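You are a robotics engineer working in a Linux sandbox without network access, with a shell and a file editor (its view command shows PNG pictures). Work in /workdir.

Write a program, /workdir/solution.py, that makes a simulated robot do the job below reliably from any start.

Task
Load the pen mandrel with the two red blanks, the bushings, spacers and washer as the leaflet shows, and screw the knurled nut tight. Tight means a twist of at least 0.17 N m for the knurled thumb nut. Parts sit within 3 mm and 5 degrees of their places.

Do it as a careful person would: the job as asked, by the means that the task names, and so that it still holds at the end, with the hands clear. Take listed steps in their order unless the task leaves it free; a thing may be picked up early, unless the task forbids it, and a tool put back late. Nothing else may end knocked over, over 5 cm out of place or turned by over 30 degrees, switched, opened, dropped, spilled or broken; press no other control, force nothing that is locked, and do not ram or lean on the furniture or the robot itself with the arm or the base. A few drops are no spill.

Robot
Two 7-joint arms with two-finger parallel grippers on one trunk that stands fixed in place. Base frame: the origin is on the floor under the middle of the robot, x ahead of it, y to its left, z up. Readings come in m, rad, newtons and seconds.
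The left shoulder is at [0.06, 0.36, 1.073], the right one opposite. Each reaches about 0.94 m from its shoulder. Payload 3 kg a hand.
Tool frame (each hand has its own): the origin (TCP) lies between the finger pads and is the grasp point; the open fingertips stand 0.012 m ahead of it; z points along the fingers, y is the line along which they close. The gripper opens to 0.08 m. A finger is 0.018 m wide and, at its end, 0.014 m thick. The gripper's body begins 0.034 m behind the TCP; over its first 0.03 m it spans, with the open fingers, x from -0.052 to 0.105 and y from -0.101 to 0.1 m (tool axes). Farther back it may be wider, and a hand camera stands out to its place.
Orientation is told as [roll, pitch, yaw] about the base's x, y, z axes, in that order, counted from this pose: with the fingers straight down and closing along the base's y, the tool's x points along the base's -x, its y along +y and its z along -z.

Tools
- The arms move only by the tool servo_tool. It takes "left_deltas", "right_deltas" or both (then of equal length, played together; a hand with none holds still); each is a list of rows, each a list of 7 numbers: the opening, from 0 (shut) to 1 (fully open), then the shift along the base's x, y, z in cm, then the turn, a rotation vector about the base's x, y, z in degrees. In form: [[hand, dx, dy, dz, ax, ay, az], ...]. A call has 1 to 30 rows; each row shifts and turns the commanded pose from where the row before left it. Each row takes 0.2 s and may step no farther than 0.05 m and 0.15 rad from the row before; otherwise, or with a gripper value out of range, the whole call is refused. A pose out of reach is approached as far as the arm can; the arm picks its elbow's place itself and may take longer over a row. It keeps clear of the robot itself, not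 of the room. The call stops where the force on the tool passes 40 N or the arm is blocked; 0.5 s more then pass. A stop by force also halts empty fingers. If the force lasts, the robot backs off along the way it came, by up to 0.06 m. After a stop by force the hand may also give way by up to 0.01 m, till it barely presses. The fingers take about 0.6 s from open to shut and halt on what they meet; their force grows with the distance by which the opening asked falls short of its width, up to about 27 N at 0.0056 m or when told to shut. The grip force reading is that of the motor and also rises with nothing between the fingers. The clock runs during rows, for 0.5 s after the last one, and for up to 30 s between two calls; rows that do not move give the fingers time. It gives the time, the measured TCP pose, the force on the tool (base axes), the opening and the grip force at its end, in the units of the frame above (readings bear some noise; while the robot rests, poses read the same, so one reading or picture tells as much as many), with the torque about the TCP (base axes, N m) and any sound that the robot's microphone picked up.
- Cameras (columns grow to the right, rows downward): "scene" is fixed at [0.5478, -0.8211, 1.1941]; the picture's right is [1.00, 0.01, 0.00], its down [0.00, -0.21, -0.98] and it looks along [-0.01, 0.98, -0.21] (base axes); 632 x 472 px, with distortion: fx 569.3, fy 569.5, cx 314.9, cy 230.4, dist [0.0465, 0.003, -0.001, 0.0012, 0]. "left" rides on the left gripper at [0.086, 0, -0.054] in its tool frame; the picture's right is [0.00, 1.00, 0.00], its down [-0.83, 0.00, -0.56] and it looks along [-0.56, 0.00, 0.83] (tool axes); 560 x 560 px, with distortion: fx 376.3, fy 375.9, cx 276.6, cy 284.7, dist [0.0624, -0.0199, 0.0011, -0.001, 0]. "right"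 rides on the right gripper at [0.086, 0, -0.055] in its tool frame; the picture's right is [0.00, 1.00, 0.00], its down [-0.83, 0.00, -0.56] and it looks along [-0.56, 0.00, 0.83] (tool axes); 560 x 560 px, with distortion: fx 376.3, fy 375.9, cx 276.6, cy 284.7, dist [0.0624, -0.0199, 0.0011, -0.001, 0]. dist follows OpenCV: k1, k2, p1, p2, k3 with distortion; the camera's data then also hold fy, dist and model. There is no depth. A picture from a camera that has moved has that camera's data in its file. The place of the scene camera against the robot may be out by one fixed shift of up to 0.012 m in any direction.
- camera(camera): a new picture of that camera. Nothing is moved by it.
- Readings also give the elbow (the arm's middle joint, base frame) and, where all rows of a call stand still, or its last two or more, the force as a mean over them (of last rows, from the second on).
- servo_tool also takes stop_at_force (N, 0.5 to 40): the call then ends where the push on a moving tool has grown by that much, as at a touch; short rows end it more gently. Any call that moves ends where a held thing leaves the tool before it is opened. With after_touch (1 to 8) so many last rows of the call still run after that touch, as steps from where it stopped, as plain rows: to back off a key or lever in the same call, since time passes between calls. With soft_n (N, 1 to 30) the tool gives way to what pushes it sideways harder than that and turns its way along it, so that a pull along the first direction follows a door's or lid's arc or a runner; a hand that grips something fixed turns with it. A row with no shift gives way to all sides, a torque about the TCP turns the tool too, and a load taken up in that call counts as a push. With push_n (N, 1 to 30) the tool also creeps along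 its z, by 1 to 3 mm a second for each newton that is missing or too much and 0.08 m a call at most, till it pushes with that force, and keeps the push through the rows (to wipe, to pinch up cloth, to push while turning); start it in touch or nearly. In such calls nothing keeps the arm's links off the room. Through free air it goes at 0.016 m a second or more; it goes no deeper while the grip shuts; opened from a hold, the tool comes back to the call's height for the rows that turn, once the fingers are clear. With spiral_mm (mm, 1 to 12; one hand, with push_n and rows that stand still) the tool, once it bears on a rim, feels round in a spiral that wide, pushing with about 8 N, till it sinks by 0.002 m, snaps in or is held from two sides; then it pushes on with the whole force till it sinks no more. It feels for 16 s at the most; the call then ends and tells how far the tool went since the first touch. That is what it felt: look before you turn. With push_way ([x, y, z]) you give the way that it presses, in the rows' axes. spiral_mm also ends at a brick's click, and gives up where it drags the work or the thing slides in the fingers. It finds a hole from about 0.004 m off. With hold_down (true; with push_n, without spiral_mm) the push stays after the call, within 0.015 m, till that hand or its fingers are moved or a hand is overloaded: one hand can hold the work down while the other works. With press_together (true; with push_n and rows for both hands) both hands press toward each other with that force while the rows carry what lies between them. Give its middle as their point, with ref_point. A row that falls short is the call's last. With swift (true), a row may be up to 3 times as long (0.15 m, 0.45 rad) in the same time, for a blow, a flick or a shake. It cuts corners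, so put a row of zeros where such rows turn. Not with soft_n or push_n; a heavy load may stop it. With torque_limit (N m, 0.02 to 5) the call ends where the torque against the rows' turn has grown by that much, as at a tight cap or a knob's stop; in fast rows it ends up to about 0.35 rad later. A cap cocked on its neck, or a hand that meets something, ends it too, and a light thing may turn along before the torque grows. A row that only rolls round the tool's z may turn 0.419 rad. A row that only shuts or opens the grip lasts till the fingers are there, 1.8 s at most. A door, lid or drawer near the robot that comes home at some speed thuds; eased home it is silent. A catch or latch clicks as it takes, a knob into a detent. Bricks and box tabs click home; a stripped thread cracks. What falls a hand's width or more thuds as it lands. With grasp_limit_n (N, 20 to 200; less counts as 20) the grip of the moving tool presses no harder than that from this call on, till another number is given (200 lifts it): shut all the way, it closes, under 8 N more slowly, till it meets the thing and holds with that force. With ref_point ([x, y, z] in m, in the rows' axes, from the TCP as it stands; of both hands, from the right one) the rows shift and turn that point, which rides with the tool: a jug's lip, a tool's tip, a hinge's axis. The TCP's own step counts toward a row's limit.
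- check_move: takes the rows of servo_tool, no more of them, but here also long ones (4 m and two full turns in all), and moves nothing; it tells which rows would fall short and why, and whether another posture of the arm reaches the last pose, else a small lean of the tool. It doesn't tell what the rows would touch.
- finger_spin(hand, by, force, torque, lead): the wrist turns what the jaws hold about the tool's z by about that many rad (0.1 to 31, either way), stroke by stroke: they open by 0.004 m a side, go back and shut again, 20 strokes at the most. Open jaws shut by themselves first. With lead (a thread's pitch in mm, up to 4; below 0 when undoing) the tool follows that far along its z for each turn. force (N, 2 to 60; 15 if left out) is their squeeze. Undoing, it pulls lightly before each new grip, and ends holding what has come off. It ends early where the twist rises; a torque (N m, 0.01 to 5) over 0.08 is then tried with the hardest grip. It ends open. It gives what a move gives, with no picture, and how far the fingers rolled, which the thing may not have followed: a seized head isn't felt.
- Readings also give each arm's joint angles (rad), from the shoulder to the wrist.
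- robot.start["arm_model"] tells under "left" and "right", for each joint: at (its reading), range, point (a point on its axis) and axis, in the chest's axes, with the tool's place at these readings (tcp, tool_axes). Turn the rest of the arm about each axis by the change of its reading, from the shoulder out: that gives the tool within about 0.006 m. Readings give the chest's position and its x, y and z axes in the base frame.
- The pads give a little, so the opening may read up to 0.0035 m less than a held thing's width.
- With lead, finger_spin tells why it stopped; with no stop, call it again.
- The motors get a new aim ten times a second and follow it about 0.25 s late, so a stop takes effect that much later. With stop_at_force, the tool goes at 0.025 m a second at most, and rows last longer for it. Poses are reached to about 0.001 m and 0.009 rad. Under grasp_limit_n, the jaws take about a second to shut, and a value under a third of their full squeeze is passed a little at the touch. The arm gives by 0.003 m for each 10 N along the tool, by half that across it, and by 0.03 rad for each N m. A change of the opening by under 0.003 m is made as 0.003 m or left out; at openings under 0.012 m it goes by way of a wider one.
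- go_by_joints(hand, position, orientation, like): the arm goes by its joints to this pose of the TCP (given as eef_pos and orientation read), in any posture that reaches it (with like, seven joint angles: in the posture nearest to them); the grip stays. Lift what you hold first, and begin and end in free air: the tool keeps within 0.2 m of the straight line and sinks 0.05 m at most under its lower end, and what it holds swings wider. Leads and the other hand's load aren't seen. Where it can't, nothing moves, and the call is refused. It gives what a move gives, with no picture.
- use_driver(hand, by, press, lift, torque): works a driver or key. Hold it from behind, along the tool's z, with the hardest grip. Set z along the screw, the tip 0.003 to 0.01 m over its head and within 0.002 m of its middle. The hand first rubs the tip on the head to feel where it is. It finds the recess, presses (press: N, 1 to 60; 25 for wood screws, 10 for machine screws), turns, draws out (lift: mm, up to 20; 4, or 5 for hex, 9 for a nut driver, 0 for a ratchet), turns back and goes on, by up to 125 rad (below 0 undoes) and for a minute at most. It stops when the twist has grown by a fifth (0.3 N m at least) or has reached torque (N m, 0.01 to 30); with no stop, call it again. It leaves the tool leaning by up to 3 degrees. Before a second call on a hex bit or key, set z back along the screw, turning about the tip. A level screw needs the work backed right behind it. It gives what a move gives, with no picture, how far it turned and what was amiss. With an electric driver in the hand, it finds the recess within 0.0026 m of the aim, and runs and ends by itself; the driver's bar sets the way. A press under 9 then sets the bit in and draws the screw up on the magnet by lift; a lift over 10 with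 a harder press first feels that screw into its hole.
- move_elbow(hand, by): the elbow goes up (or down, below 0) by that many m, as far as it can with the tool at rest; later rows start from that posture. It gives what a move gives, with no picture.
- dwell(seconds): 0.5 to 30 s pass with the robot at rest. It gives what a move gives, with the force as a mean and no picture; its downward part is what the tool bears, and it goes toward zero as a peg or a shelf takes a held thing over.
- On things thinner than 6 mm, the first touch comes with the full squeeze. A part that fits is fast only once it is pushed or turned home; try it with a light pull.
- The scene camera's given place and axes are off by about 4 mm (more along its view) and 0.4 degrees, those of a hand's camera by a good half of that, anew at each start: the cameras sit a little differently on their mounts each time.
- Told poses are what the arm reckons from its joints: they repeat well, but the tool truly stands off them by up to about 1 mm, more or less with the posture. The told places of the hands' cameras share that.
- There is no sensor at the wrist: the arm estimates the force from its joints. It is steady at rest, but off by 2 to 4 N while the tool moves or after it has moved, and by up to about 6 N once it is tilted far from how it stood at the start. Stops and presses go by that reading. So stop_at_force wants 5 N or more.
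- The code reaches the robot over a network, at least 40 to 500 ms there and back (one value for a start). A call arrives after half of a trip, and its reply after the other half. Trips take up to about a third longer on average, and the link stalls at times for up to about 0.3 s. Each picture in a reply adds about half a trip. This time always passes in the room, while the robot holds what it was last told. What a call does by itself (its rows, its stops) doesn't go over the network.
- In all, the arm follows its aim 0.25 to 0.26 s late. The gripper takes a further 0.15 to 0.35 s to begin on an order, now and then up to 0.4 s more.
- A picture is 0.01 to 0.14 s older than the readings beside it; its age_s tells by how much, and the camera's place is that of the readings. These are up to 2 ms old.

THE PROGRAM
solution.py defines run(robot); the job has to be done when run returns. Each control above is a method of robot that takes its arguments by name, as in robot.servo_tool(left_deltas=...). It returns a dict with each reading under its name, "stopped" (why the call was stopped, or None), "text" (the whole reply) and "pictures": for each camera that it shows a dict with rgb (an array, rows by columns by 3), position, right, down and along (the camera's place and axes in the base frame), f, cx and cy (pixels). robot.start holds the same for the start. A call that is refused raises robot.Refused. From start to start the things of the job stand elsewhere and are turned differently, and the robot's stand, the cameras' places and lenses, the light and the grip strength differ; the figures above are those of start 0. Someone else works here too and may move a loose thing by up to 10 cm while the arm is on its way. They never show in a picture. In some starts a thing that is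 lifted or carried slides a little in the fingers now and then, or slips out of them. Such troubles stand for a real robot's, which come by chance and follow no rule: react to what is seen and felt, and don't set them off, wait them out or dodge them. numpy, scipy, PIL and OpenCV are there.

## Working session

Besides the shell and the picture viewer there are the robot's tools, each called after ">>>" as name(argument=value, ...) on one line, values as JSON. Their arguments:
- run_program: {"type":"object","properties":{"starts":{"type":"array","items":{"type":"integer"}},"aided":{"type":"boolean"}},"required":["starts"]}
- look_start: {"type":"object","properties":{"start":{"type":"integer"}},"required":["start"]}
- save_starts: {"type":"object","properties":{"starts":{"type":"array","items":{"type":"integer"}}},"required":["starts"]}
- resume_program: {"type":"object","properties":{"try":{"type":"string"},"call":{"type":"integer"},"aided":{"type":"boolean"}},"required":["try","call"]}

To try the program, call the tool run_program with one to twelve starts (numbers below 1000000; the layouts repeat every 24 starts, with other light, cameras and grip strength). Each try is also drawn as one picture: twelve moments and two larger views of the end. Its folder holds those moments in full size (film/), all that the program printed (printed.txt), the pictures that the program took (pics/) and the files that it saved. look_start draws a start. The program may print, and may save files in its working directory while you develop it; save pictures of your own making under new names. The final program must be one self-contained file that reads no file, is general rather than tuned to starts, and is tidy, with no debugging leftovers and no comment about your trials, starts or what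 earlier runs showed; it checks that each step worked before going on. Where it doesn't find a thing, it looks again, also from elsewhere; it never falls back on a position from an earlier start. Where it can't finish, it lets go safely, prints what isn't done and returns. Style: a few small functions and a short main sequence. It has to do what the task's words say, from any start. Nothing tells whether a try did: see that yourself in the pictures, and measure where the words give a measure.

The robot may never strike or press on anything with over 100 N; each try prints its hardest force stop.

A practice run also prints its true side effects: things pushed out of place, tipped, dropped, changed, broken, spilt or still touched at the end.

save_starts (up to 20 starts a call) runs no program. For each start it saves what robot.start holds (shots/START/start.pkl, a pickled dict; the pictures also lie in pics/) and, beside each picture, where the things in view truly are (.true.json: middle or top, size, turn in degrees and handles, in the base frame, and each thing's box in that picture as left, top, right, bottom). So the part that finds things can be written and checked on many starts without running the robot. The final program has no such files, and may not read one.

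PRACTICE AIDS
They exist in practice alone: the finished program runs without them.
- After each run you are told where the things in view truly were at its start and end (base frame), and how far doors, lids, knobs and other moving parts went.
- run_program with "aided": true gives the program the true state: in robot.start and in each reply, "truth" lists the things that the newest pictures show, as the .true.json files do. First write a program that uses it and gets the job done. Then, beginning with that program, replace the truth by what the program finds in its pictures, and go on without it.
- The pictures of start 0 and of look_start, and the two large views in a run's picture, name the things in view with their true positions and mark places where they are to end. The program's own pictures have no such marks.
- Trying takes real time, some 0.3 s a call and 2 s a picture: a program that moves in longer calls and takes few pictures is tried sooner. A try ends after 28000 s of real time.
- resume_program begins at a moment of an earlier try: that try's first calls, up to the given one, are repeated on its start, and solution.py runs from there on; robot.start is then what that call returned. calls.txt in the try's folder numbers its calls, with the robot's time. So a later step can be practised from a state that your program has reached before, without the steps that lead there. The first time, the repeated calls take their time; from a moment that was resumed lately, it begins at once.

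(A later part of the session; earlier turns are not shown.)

View /workdir/tmp/z.png

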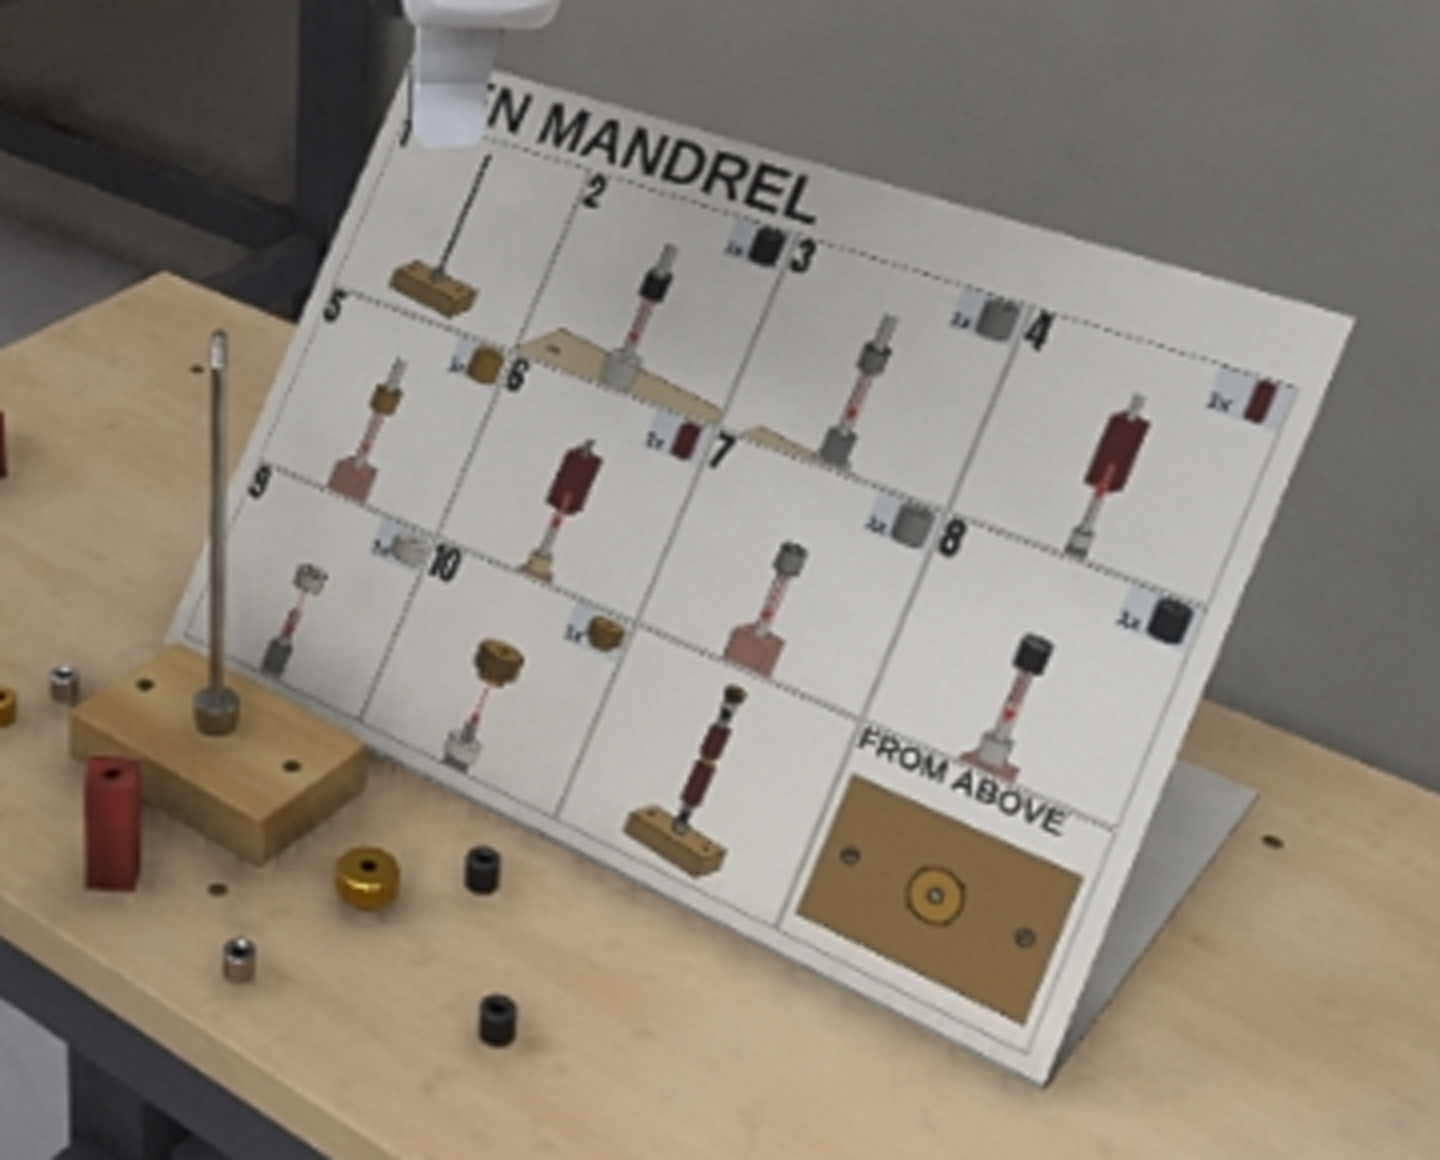

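View /workdir/tmp/hands.png

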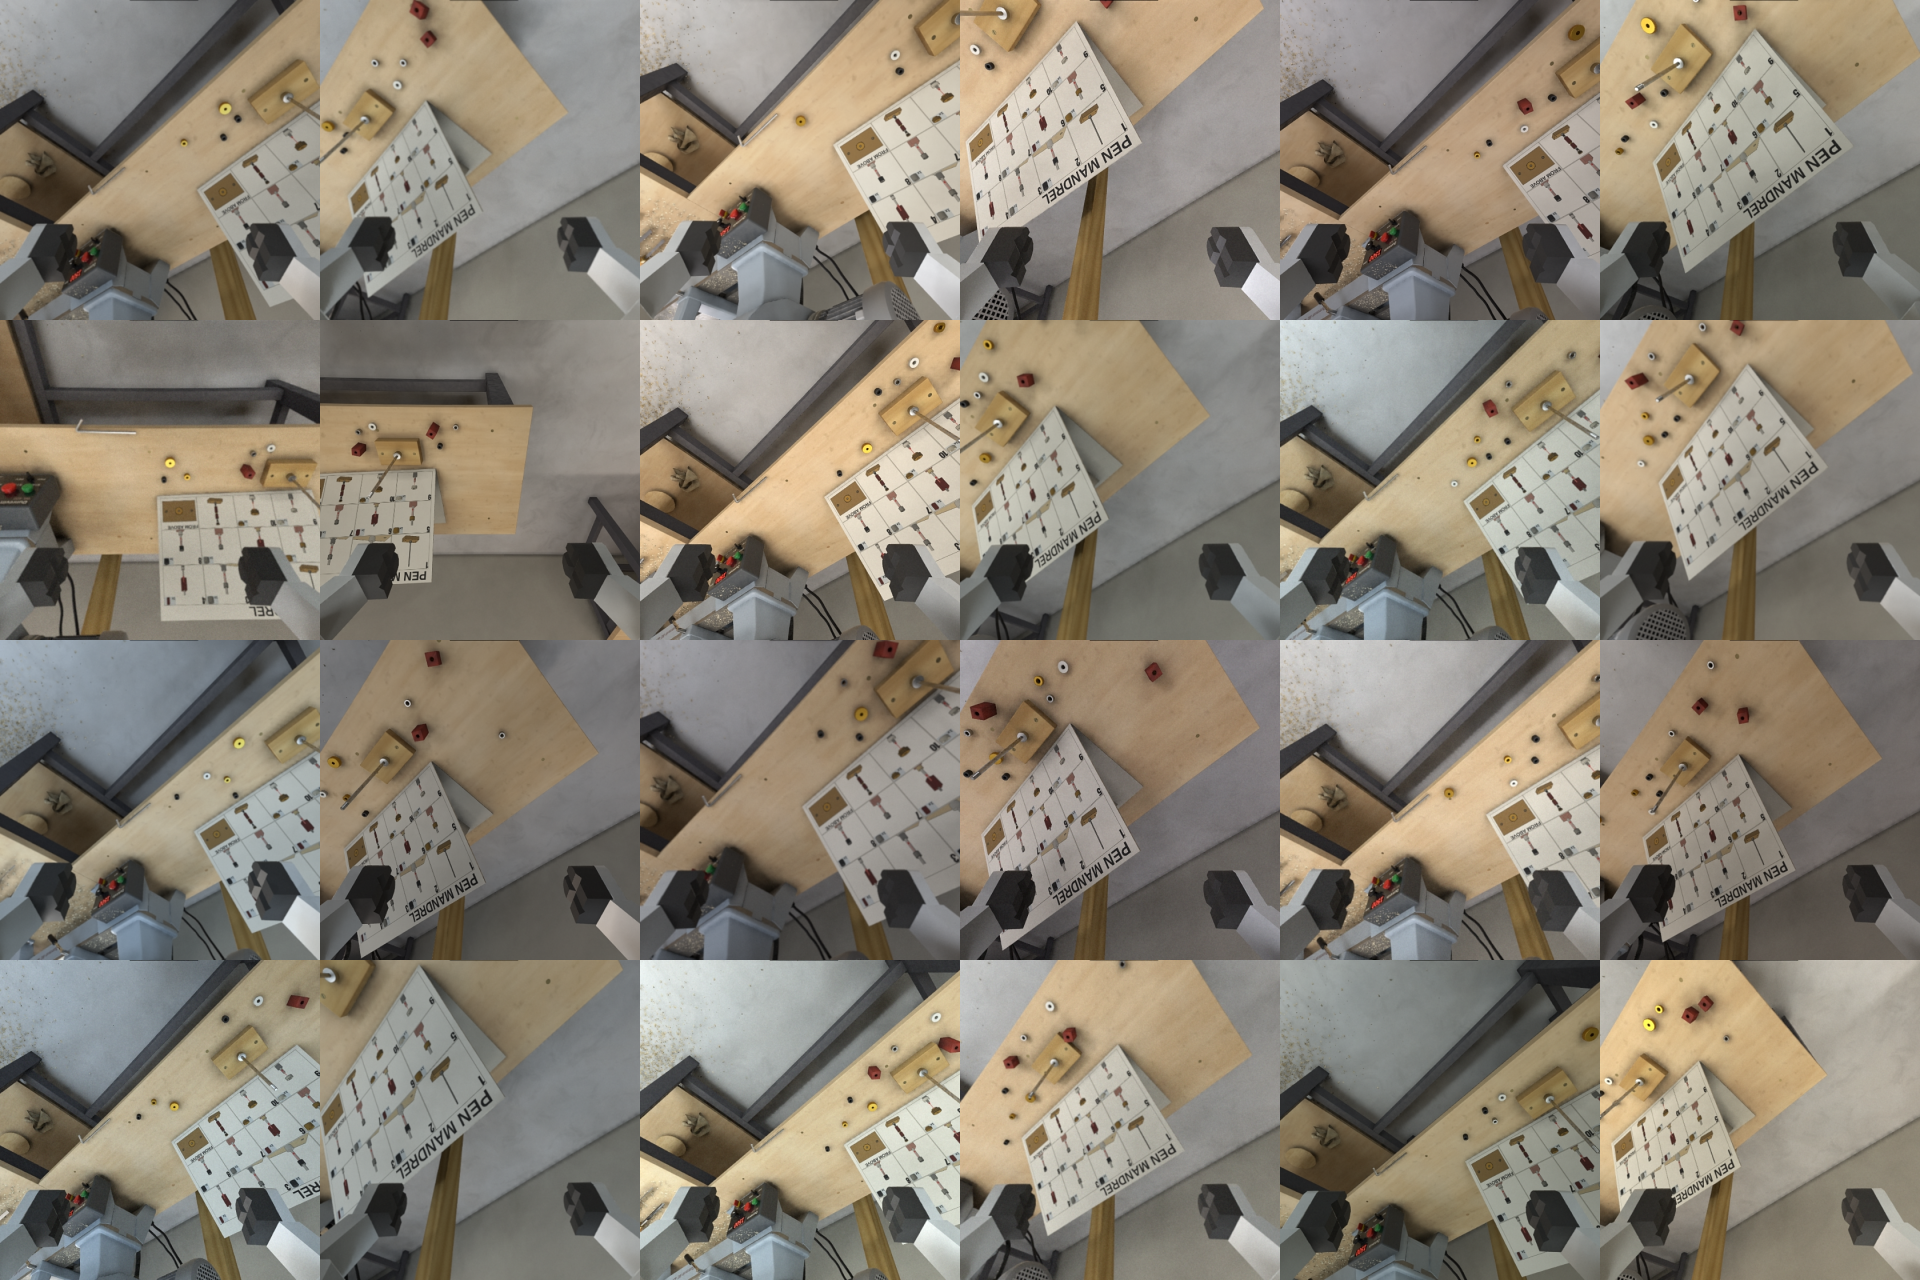

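```bash
cd /workdir; mkdir -p dev; cat > dev/base.py <<'EOF'
import numpy as np, cv2, pickle, time
from scipy.spatial.transform import Rotation as Rot

DOWN = np.diag([-1.0, 1.0, -1.0])

class View:
    def __init__(s, p):
        s.rgb = p.get('rgb'); s.pos = np.array(p['position'], float)
        u, _, vt = np.linalg.svd(np.array([p['right'], p['down'], p['along']], float).T)
        s.R = u @ vt
        s.K = np.array([[p['f'], 0, p['cx']], [0, p.get('fy', p['f']), p['cy']], [0, 0, 1.0]])
        s.dist = np.array(p.get('dist', np.zeros(5)), float)
    def project(s, P):
        P = np.asarray(P, float); q = (P - s.pos) @ s.R
        x, y = q[..., 0] / q[..., 2], q[..., 1] / q[..., 2]
        k1, k2, p1, p2, k3 = s.dist; r2 = x * x + y * y
        g = 1 + r2 * (k1 + r2 * (k2 + r2 * k3))
        xd = x * g + 2 * p1 * x * y + p2 * (r2 + 2 * x * x); yd = y * g + p1 * (r2 + 2 * y * y) + 2 * p2 * x * y
        return np.stack([s.K[0, 0] * xd + s.K[0, 2], s.K[1, 1] * yd + s.K[1, 2]], -1)
    def ray(s, uv):
        n = cv2.undistortPoints(np.array(uv, float).reshape(-1, 1, 2), s.K, s.dist).reshape(-1, 2)
        d = np.c_[n, np.ones(len(n))] @ s.R.T
        d /= np.linalg.norm(d, axis=1, keepdims=True)
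        return d.reshape(np.shape(uv)[:-1] + (3,))
    def on_plane(s, uv, z):
        d = s.ray(uv); return s.pos + d * ((z - s.pos[2]) / d[..., 2:3])

def tri(obs):
    A = np.zeros((3, 3)); b = np.zeros(3)
    for v, uv in obs:
        d = v.ray(uv); M = np.eye(3) - np.outer(d, d); A += M; b += M @ v.pos
    return np.linalg.solve(A, b)

def pose_R(yaw, tilt=0.0):
    """fingers down, camera looking along heading yaw; tilt swings the fingers toward the heading (deg)"""
    return Rot.from_euler('z', yaw, degrees=True).as_matrix() @ Rot.from_euler('y', -tilt, degrees=True).as_matrix() @ DOWN

class Arm:
    def __init__(s, robot, side):
        s.robot, s.side = robot, side; s.take(robot.start); s.grip = min(1.0, s.width / 0.08)
    def take(s, r):
        s.r = r; s.pos = np.array(r[s.side + '_eef_pos'], float)
        s.R = Rot.from_euler('xyz', r[s.side + '_orientation']).as_matrix() @ DOWN
        s.width = r[s.side + '_gripper_width']; s.force = np.array(r[s.side + '_wrist_force'])
        s.q = np.array(r[s.side + '_joint angles'])
        return r
    def rows(s, pos, R, step=0.04, turn=0.13):
        d = np.array(pos, float) - s.pos; w = Rot.from_matrix(R @ s.R.T).as_rotvec()
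        n = max(1, int(np.ceil(max(np.linalg.norm(d) / step, np.linalg.norm(w) / turn))))
        return [[s.grip, *(d * 100 / n), *np.degrees(w / n)] for _ in range(n)]
    def servo(s, rows, **kw):
        return s.take(s.robot.servo_tool(**{s.side + '_deltas': [[float(x) for x in r] for r in rows]}, **kw))
    def move(s, pos, R=None, grip=None, step=0.04, **kw):
        if grip is not None: s.grip = grip
        rows = s.rows(pos, s.R if R is None else R, step)
        for i in range(0, len(rows), 30):
            r = s.servo(rows[i:i + 30], **kw)
            if r['stopped']: print('STOP', r['stopped']); break
        return r
    def hand(s, grip, n=1, **kw):
        s.grip = grip; return s.servo([[grip, 0, 0, 0, 0, 0, 0]] * n, **kw)
    def look(s, cam=None):
        r = s.take(s.robot.camera(camera=cam or s.side)); return View(r['pictures'][cam or s.side])
EOF
python3 -c "
import sys; sys.path.insert(0,'dev')
from base import *
s=pickle.load(open('shots/0/start.pkl','rb'))
V={c:View(p) for c,p in s['pictures'].items()}
P=tri([(V['scene'],(355,334)),(V['right'],(504,172)),(V['left'],(79,209))]);print(P)
d=V['scene'].ray((357,227)); t=np.linalg.norm((P-V['scene'].pos)[:2])/np.linalg.norm(d[:2]); print(V['scene'].pos+d*t)
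print(V['scene'].on_plane([(331,323),(570,405),(621,357),(177,321)],0.8))
print(V['left'].on_plane([(186,177),(301,268),(434,197)],0.8),V['right'].on_plane([(345,329)],0.8))
"
```

```text
[0.59737572 0.03703114 0.83593842]
[0.59982558 0.0368861  1.01083321]
[[ 0.56279055  0.17266601  0.8       ]
 [ 0.87819182 -0.11232904  0.8       ]
 [ 1.02084758  0.04029004  0.8       ]
 [ 0.27548933  0.17913882  0.8       ]]
[[0.56229185 0.17432726 0.8       ]
 [0.70858279 0.33766154 0.8       ]
 [0.59091297 0.52026882 0.8       ]] [[ 0.86462816 -0.10678741  0.8       ]]
```

```bash
cd /workdir; python3 -c "
import sys; sys.path.insert(0,'dev')
from base import *
s=pickle.load(open('shots/0/start.pkl','rb'))
V={c:View(p) for c,p in s['pictures'].items()}
P=tri([(V['scene'],(390,184)),(V['left'],(286,370))]);print(P, (P[:2]-[0.562,0.174])@[0.68,0.733])
"
cat dev/base.py > solution.py; cat >> solution.py <<'EOF'

def run(robot):
    L, R = Arm(robot, 'left'), Arm(robot, 'right')
    print([m for m in dir(robot) if not m.startswith('_')])
    r = R.move([0.80, -0.09, 1.1], pose_R(47)); print(r['text'], list(r.keys()), list(r['pictures']))
    R.move([0.82, -0.066, 0.92], pose_R(47), stop_at_force=10); R.look(); print(R.r['text'])
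    R.move([0.75, 0.0, 0.92], pose_R(47), stop_at_force=10); R.look()
    R.move([0.75, 0.0, 1.08], pose_R(47)); R.look()
    R.move([0.598, 0.037, 1.08], pose_R(47)); R.look()
    R.move([0.598, 0.037, 1.03], pose_R(47)); R.look(); R.look('scene')
    R.move([0.598, 0.037, 1.005], pose_R(47), stop_at_force=10); R.look()
    R.move([0.598, 0.037, 1.04], pose_R(47)); R.hand(0.0); R.look(); print(R.r['text'])
    R.hand(0.15); R.look(); print(R.r['text'])
    L.move([0.50, 0.20, 1.06], pose_R(-43, 50)); L.look(); print(L.r['text'])
    L.look('scene')
EOF
```

```text
[0.6811055  0.30821317 1.0413039 ] 0.17936999381404944
```

>>> run_program(starts=[0], aided=true)

```text
start 0: the program crashed; ended at 10 s after 3 calls; force stops 0; side effects: none; picture: runs/002_start0/film.png
truly, at the start (base frame, m): black spacer middle [0.657, -0.04, 0.807], turned 26.0 degrees; steel bushing middle [0.482, 0.139, 0.806], turned -26.0 degrees; long drilled blank middle [0.392, 0.193, 0.826], turned -122.0 degrees; brass bushing middle [0.718, -0.157, 0.806], turned 40.0 degrees; short drilled blank middle [0.437, 0.201, 0.819], turned 40.0 degrees; steel bushing middle [0.483, 0.08, 0.806], turned -52.0 degrees; black spacer middle [0.704, -0.064, 0.807], turned -155.0 degrees; thick white washer middle [0.528, 0.116, 0.804], turned -89.0 degrees; knurled thumb nut middle [0.631, -0.075, 0.808], turned -71.0 degrees
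truly, at the end (base frame, m): black spacer middle [0.657, -0.04, 0.807], turned 26.0 degrees; steel bushing middle [0.482, 0.139, 0.806], turned -26.0 degrees; long drilled blank middle [0.392, 0.193, 0.826], turned -122.0 degrees; brass bushing middle [0.718, -0.157, 0.806], turned 40.0 degrees; short drilled blank middle [0.437, 0.201, 0.819], turned 40.0 degrees; steel bushing middle [0.483, 0.08, 0.806], turned -52.0 degrees; black spacer middle [0.704, -0.064, 0.807], turned -155.0 degrees; thick white washer middle [0.528, 0.116, 0.804], turned -89.0 degrees; knurled thumb nut middle [0.631, -0.075, 0.808], turned -71.0 degrees; mandrel leaflet middle [0.793, 0.114, 0.923], turned -43.0 degrees
truly, parts that move: start button slides from 0 (shut) to 4 (open) mm: -0 at the start, -0 to -0 on the way, -0 at the end; direction switch turns from 0 (shut) to 80 (open) degrees: 0 at the start, 0 to 0 on the way, 0 at the end; stop button slides from 0 (shut) to 4 (open) mm: -0 at the start, -0 to -0 on the way, -0 at the end
['Refused', 'start']
time_s: 2.9
left_eef_pos: [0.4773, 0.2985, 1.2583]
left_orientation: [0.0, 0.0, 0.0]
left_wrist_force: [0.2, 1.2, 1.0]
left_ft_torque: [-0.12, 0.09, -0.11]
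left_gripper_width: 0.0801
left_grasp_force: 0.1
left_joint angles: [0.045, -0.419, 0.079, 2.021, 0.031, 1.538, 0.115]
left_elbow: [0.0058, 0.3558, 1.3949]
right_eef_pos: [0.7795, -0.0998, 1.1087]
right_orientation: [0.002, 0.0, 0.754]
right_wrist_force: [1.8, 1.0, -0.9]
right_ft_torque: [-0.15, 0.27, -0.24]
right_gripper_width: 0.0801
right_grasp_force: 0.0
right_joint angles: [0.307, 0.981, 0.141, 0.452, -0.117, 1.71, -0.386]
right_elbow: [0.3502, -0.256, 1.1809]
right hand out of reach, approached as far as the arm can: row 8 (row 8: the arm is stretched; short by 0.025 m and 0.07 rad)
right joints allow a turn about the tool's z of: [2.443, -3.316]
chest position: [-0.0001, -0.0001, 1.0729]
chest axes: [[1.0, 0.0, 0.0], [0.0, 1.0, 0.0], [0.0, 0.0, 1.0]] ['stopped', 'text', 'time_s', 'left_eef_pos', 'left_orientation', 'left_wrist_force', 'left_ft_torque', 'left_gripper_width', 'left_grasp_force', 'left_joint angles', 'left_elbow', 'right_eef_pos', 'right_orientation', 'right_wrist_force', 'right_ft_torque', 'right_gripper_width', 'right_grasp_force', 'right_joint angles', 'right_elbow', 'right hand out of reach, approached as far as the arm can', "right joints allow a turn about the tool's z of", 'chest position', 'chest axes', 'truth', 'pictures'] []
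Traceback (most recent call last):
  File "solution.py", line 69, in run
    R.move([0.82, -0.066, 0.92], pose_R(47), stop_at_force=10); R.look(); print(R.r['text'])
                                                                ~~~~~~^^
  File "solution.py", line 63, in look
    r = s.take(s.robot.camera(camera=cam or s.side)); return View(r['pictures'][cam or s.side])
  File "solution.py", line 42, in take
    s.r = r; s.pos = np.array(r[s.side + '_eef_pos'], float)
                              ~^^^^^^^^^^^^^^^^^^^^^
KeyError: 'right_eef_pos'
```

```bash
cd /workdir; python3 - <<'EOF'
import re
s=open('dev/base.py').read()
s=s.replace("r = s.take(s.robot.camera(camera=cam or s.side)); return","r = s.robot.camera(camera=cam or s.side); s.c = r; return")
open('dev/base.py','w').write(s)
EOF
cat dev/base.py > solution.py; cat >> solution.py <<'EOF'

def run(robot):
    L, R = Arm(robot, 'left'), Arm(robot, 'right')
    def st(a): print(a.r['time_s'], a.pos, a.r[a.side+'_orientation'], a.width, a.force, a.r['stopped'])
    r = R.move([0.74, -0.12, 1.05], pose_R(47)); st(R)
    R.move([0.79, -0.066, 0.92], pose_R(47,10)); R.look(); print(R.c['text'], list(R.c.keys())); st(R)
    R.move([0.74, 0.0, 0.92], pose_R(47,10)); R.look(); st(R)
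    R.move([0.74, 0.0, 1.08], pose_R(47,10)); R.look(); st(R)
    R.move([0.598, 0.037, 1.08], pose_R(47)); R.look(); st(R)
    R.move([0.598, 0.037, 1.03], pose_R(47)); R.look(); R.look('scene'); st(R)
    R.move([0.598, 0.037, 1.005], pose_R(47), stop_at_force=10); R.look(); st(R)
    R.move([0.598, 0.037, 1.04], pose_R(47)); R.hand(0.0); R.look(); st(R)
    R.hand(0.15); R.look(); st(R)
    L.move([0.42, 0.20, 1.04], pose_R(-43, 40)); L.look(); st(L)
    L.look('scene')
EOF
```

```text
(no output)
```

>>> run_program(starts=[0], aided=true)

```text
start 0: the program ran to its end; ended at 20 s after 22 calls; force stops 0; side effects: none; picture: runs/003_start0/film.png
truly, at the start (base frame, m): black spacer middle [0.657, -0.04, 0.807], turned 26.0 degrees; steel bushing middle [0.482, 0.139, 0.806], turned -26.0 degrees; long drilled blank middle [0.392, 0.193, 0.826], turned -122.0 degrees; brass bushing middle [0.718, -0.157, 0.806], turned 40.0 degrees; short drilled blank middle [0.437, 0.201, 0.819], turned 40.0 degrees; steel bushing middle [0.483, 0.08, 0.806], turned -52.0 degrees; black spacer middle [0.704, -0.064, 0.807], turned -155.0 degrees; thick white washer middle [0.528, 0.116, 0.804], turned -89.0 degrees; knurled thumb nut middle [0.631, -0.075, 0.808], turned -71.0 degrees
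truly, at the end (base frame, m): black spacer middle [0.657, -0.04, 0.807], turned 26.0 degrees; steel bushing middle [0.482, 0.139, 0.806], turned -26.0 degrees; long drilled blank middle [0.392, 0.193, 0.826], turned -122.0 degrees; brass bushing middle [0.718, -0.157, 0.806], turned 40.0 degrees; short drilled blank middle [0.437, 0.201, 0.819], turned 40.0 degrees; steel bushing middle [0.483, 0.08, 0.806], turned -52.0 degrees; black spacer middle [0.704, -0.064, 0.807], turned -155.0 degrees; thick white washer middle [0.528, 0.116, 0.804], turned -89.0 degrees; knurled thumb nut middle [0.631, -0.075, 0.808], turned -71.0 degrees; mandrel leaflet middle [0.793, 0.114, 0.923], turned -43.0 degrees
truly, parts that move: start button slides from 0 (shut) to 4 (open) mm: -0 at the start, -0 to -0 on the way, -0 at the end; direction switch turns from 0 (shut) to 80 (open) degrees: 0 at the start, 0 to 0 on the way, 0 at the end
2.0 [ 0.739  -0.1196  1.0507] [0.002, 0.0, 0.822] 0.0801 [ 1.8 -1.2 -1.3] None
taken ['stopped', 'text', 'taken', 'truth', 'pictures']
3.5 [ 0.7906 -0.0671  0.9201] [0.002, -0.174, 0.817] 0.0801 [ 0.6 -0.3  2. ] None
5.1 [7.399e-01 9.000e-04 9.201e-01] [0.0, -0.176, 0.817] 0.0801 [-1.6 -1.1  1.5] None
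6.8 [7.3980e-01 7.0000e-04 1.0793e+00] [-0.003, -0.173, 0.827] 0.0801 [ 0.8 -0.4 -0.4] None
8.6 [0.5978 0.0359 1.0797] [-0.003, -0.002, 0.815] 0.0801 [-0.4 -0.2 -0.3] None
9.9 [0.5981 0.0375 1.0304] [0.0, 0.0, 0.824] 0.0801 [ 0.1 -0.2  1.5] None
12.3 [0.5981 0.0371 1.0041] [0.0, 0.0, 0.824] 0.0801 [1.2 0.9 1.6] None
14.9 [0.5979 0.0372 1.0406] [0.0, -0.002, 0.815] 0.0 [ 1.7  0.9 -0.4] None
16.5 [0.5979 0.0372 1.0405] [0.0, -0.002, 0.815] 0.012 [ 1.7  0.8 -0.2] None
19.2 [0.42   0.2    1.0395] [0.003, -0.696, -0.753] 0.0801 [0.1 1.  2. ] None
```

```bash
cd /workdir; ls runs/003_start0 runs/003_start0/pics; cat runs/003_start0/calls.txt | cut -c1-150 | head -8; cat > dev/mont.py <<'EOF'
import sys, cv2, numpy as np
def mont(ims, cols, out):
    h=max(i.shape[0] for i in ims); w=max(i.shape[1] for i in ims)
    ims=[cv2.copyMakeBorder(i,0,h-i.shape[0],0,w-i.shape[1],cv2.BORDER_CONSTANT) for i in ims]
    while len(ims)%cols: ims.append(np.zeros_like(ims[0]))
    cv2.imwrite(out,np.vstack([np.hstack(ims[r:r+cols]) for r in range(0,len(ims),cols)]))
if __name__=='__main__':
    out,cols,sc=sys.argv[1],int(sys.argv[2]),float(sys.argv[3])
    mont([cv2.resize(cv2.imread(f),None,fx=sc,fy=sc,interpolation=cv2.INTER_AREA if sc<1 else cv2.INTER_CUBIC) for f in sys.argv[4:]],cols,out)
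EOF
python3 dev/mont.py tmp/m.png 4 0.85 $(ls runs/003_start0/pics/*.png | grep -v 000_)
```

```text
runs/003_start0:
calls.txt
film
film.png
pics
printed.txt
solution.py

runs/003_start0/pics:
000_left.json
000_left.png
000_right.json
000_right.png
000_scene.json
000_scene.png
003_right.json
003_right.png
006_right.json
006_right.png
008_right.json
008_right.png
010_right.json
010_right.png
012_right.json
012_right.png
014_scene.json
014_scene.png
016_right.json
016_right.png
019_right.json
019_right.png
022_right.json
022_right.png
024_left.json
024_left.png
025_scene.json
025_scene.png
1 2.0 s servo_tool
2 3.5 s servo_tool
3 3.7 s camera
4 5.1 s servo_tool
5 5.3 s camera
6 6.8 s servo_tool
7 7.0 s camera
8 8.6 s servo_tool
```

View /workdir/tmp/m.png

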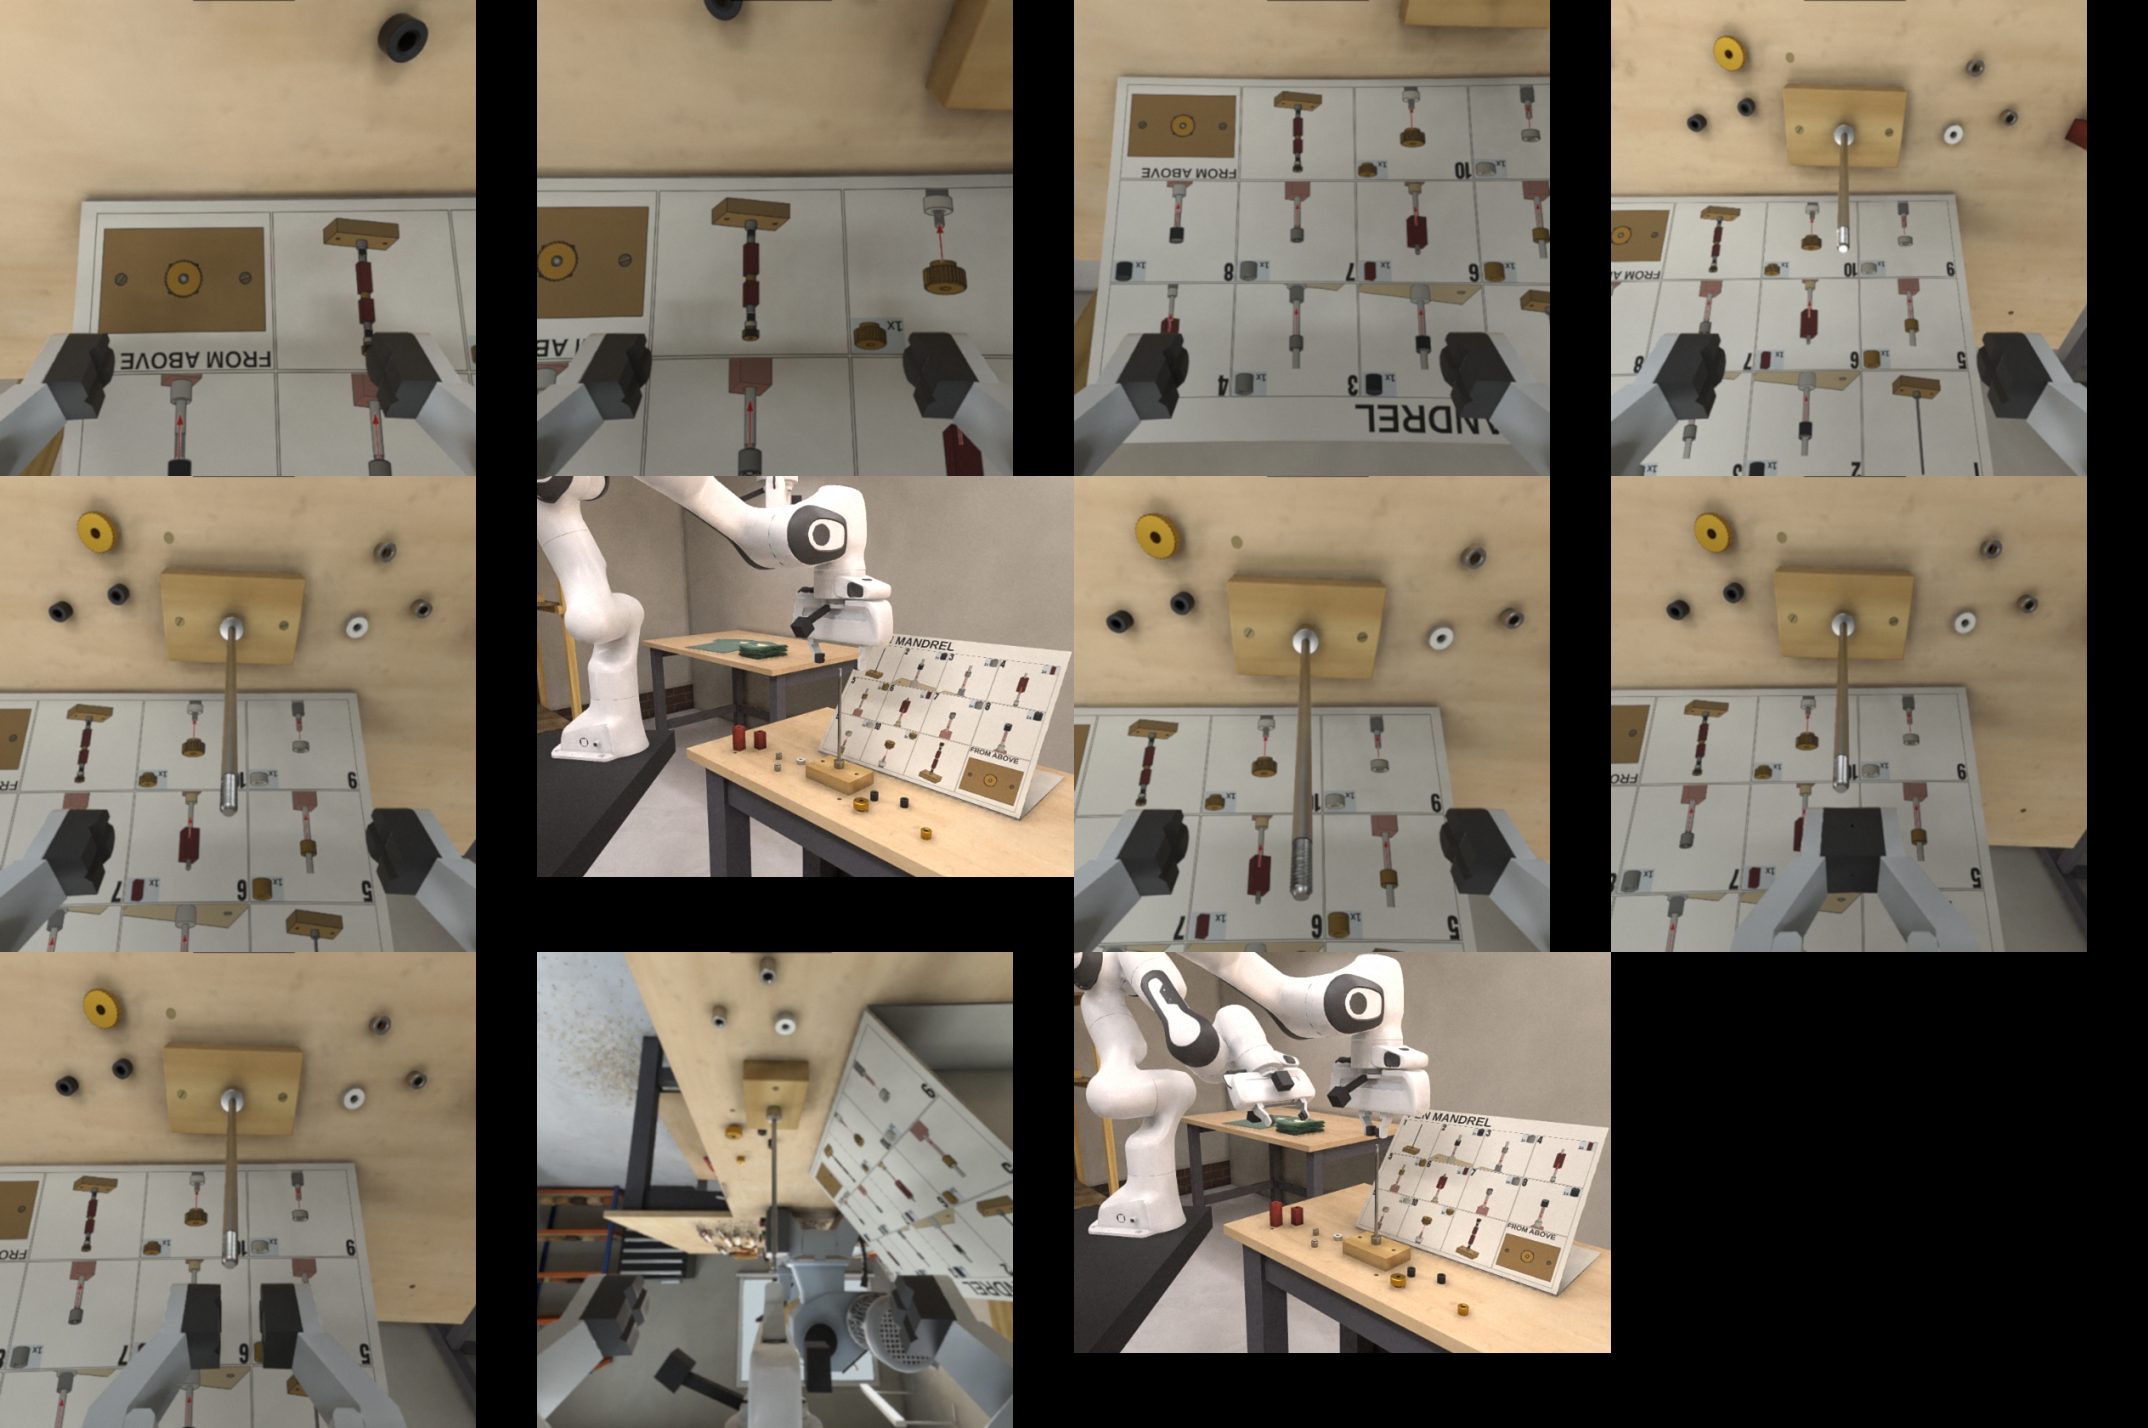

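```bash
cd /workdir; python3 - <<'EOF'
import sys; sys.path.insert(0,'dev')
from mont import *
def c(f,x,y,w,s,rot=False):
    a=cv2.imread('runs/003_start0/pics/'+f)[y:y+w,x:x+w]
    if rot: a=a[::-1,::-1]
    a=(255*(a/255.)**0.65).astype(np.uint8)
    return cv2.resize(a,(520,520),interpolation=cv2.INTER_CUBIC)
mont([c('003_right.png',170,285,90,5,1),c('006_right.png',150,215,200,3,1),c('016_right.png',215,400,110,4),c('016_right.png',430,380,130,4),c('022_right.png',200,380,140,4),c('024_left.png',20,360,130,4)],3,'tmp/m.png')
EOF
```

```text
(no output)
```

View /workdir/tmp/m.png

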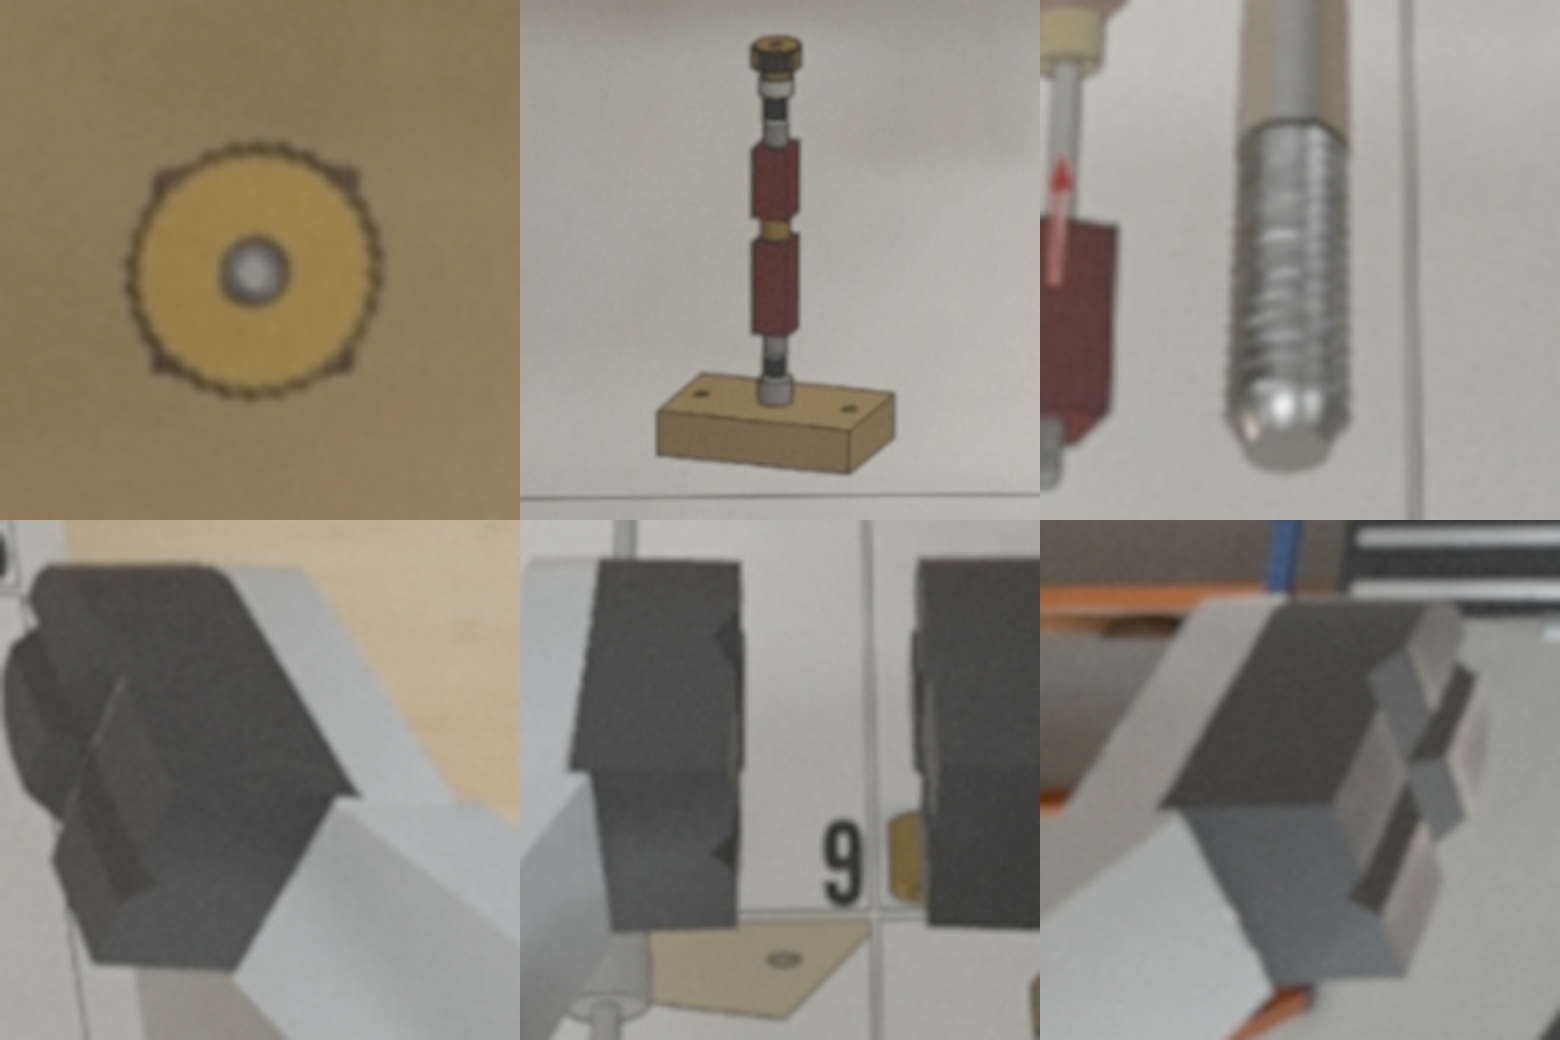

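```bash
cd /workdir; cat > dev/util.py <<'EOF'
import sys, json, glob, os; sys.path.insert(0,'/workdir/dev')
from base import *
from mont import mont
def load(f):
    p=json.load(open(f.replace('.png','.json'))); p['rgb']=cv2.imread(f)[...,::-1].copy(); return p
EOF
python3 - <<'EOF'
import sys; sys.path.insert(0,'dev')
from util import *
from scipy.ndimage import map_coordinates, gaussian_filter
def line(img,a,b,r=4):
    a,b=np.array(a,float),np.array(b,float); t=np.linspace(.15,.85,20)[:,None]; P=a+(b-a)*t
    d=(b-a)/np.linalg.norm(b-a); n=np.array([-d[1],d[0]]); s=np.arange(-r,r+.01,.1)
    Q=P[:,None]+s[:,None]*n
    v=map_coordinates(img,[Q[...,1],Q[...,0]],order=3); g=np.abs(np.gradient(v,axis=1))
    E=P+s[g.argmax(1)][:,None]*n
    vx,vy,x,y=cv2.fitLine(E.astype(np.float32),cv2.DIST_HUBER,0,.01,.01).ravel()
    return np.cross([x,y,1],[x+vx,y+vy,1]), np.std((E-[x,y])@[-vy,vx])
def X(a,b): p=np.cross(a,b); return p[:2]/p[2]
def G(f): return gaussian_filter(load(f)['rgb'].mean(2),0.7)
f1='runs/003_start0/pics/016_right.png'; f2='runs/003_start0/pics/022_right.png'
res={}
for name,f,pts in [('Ropen',f1,[(440,391),(486,391),(519,449),(514,449),(489,493),(454,491)]),('Lopen',f1,[(124,391),(78,391),(45,449),(50,449),(75,493),(110,491)]),
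   ('L12',f2,[(259,391),(221,391),(213,447),(219,448),(224,491),(258,490)]),('R12',f2,[(307,391),(345,391),(353,447),(347,448),(342,491),(310,490)])]:
    g=G(f); L=[line(g,pts[i],pts[j]) for i,j in [(0,1),(1,2),(3,4),(4,5)]]
    print(name,[round(l[1],2) for l in L]); L=[l[0] for l in L]
    res[name]=L; print(X(L[0],L[1]),X(L[1],[0,1,-448]),X(L[2],[0,1,-448]),X(L[2],L[3]))
p=load(f1); p.update(position=[0,0,0],right=[0,1,0],down=[-0.8269,0,-0.5624],along=[-0.5624,0,0.8269])
def corners(L,v): return [X(L[0],L[1]),X(L[1],[0,1,-v]),X(L[2],[0,1,-v]),X(L[2],L[3])]
for a,b,sg in [('Ropen','R12',1),('Lopen','L12',-1)]:
    for ca,cb in zip(corners(res[a],448.9),corners(res[b],447.3)):
        va=View(dict(p,position=[0,-sg*0.04,0])); vb=View(dict(p,position=[0,-sg*0.006,0]))
        P=tri([(va,ca),(vb,cb)]); print(a,np.round(P*1000,2),np.round(va.project(P)-ca,2))
EOF
```

```text
Ropen [np.float64(0.07), np.float64(0.04), np.float64(0.09), np.float64(0.07)]
[484.91627546 390.2653735 ] [519.14820188 448.        ] [514.5154724 448.       ] [488.3940216  492.52509282]
Lopen [np.float64(0.06), np.float64(0.07), np.float64(0.08), np.float64(0.06)]
[ 81.07012807 391.60437736] [ 49.81296245 448.        ] [ 53.08266138 448.        ] [ 77.42012806 493.9958269 ]
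L12 [np.float64(0.06), np.float64(0.1), np.float64(0.1), np.float64(0.08)]
[220.94870731 389.6757097 ] [212.03315028 448.        ] [218.22656918 448.        ] [224.14453119 490.76294058]
R12 [np.float64(0.04), np.float64(0.08), np.float64(0.07), np.float64(0.05)]
[345.26506707 389.44788856] [356.59291954 448.        ] [350.03097763 448.        ] [342.54209332 490.49583004]
Ropen [-74.25  11.03  63.1 ] [0.05 0.33]
Ropen [-74.14  10.99  47.67] [0.13 0.51]
Ropen [-73.78   9.58  47.42] [0.12 0.48]
Ropen [-91.25   9.63  47.62] [0.04 0.17]
Lopen [-74.39  -7.79  62.98] [ 0.03 -0.21]
Lopen [-74.36  -7.73  47.82] [-0.13  0.54]
Lopen [-73.5   -6.31  47.25] [-0.12  0.52]
Lopen [-91.07  -6.34  47.35] [ 0.09 -0.37]
```

```bash
cd /workdir; cat dev/base.py > solution.py; cat >> solution.py <<'EOF'

def run(robot):
    L, R = Arm(robot, 'left'), Arm(robot, 'right')
    log = []
    def st(a): print(a.r['time_s'], a.pos, a.r[a.side+'_orientation'], a.width, a.force, a.r['stopped'])
    def snap(a):
        a.look(); log.append((a.side, a.pos.copy(), a.R.copy(), a.width, a.c['pictures'][a.side])); pickle.dump(log, open('log.pkl', 'wb'))
    R.move([0.598, 0.037, 1.08], pose_R(47)); snap(R)
    for yaw in (92, 47, 2, -43):
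        R.move([0.598, 0.037, 1.02], pose_R(yaw)); snap(R); st(R)
    R.move([0.6, -0.2, 1.08], pose_R(47))
    R.move([0.74, -0.11, 0.83], pose_R(47)); snap(R); st(R)
    R.move([0.74, -0.11, 0.803], pose_R(47), step=0.001, stop_at_force=6); st(R); print(R.r['text'])
    R.move([0.74, -0.11, 0.83], pose_R(47)); st(R)
    for i in range(6):
        R.servo([[1, 0.02, 0, 0, 0, 0, 0]]); st(R)
    for i in range(6):
        R.servo([[1, -0.02, 0, 0, 0, 0, 0]]); st(R)
    R.move([0.5, -0.3, 1.2], pose_R(0))
    L.move([0.598, 0.037, 1.08], pose_R(47)); snap(L)
    for yaw in (47, 2, -43, -88):
        L.move([0.598, 0.037, 1.02], pose_R(yaw)); snap(L); st(L)
    print(robot.check_move(left_deltas=[[1, 20, -10, -20, 0, 0, 30], [1, 20, -10, 0, 0, 0, 30]]))
EOF
```

```text
(no output)
```

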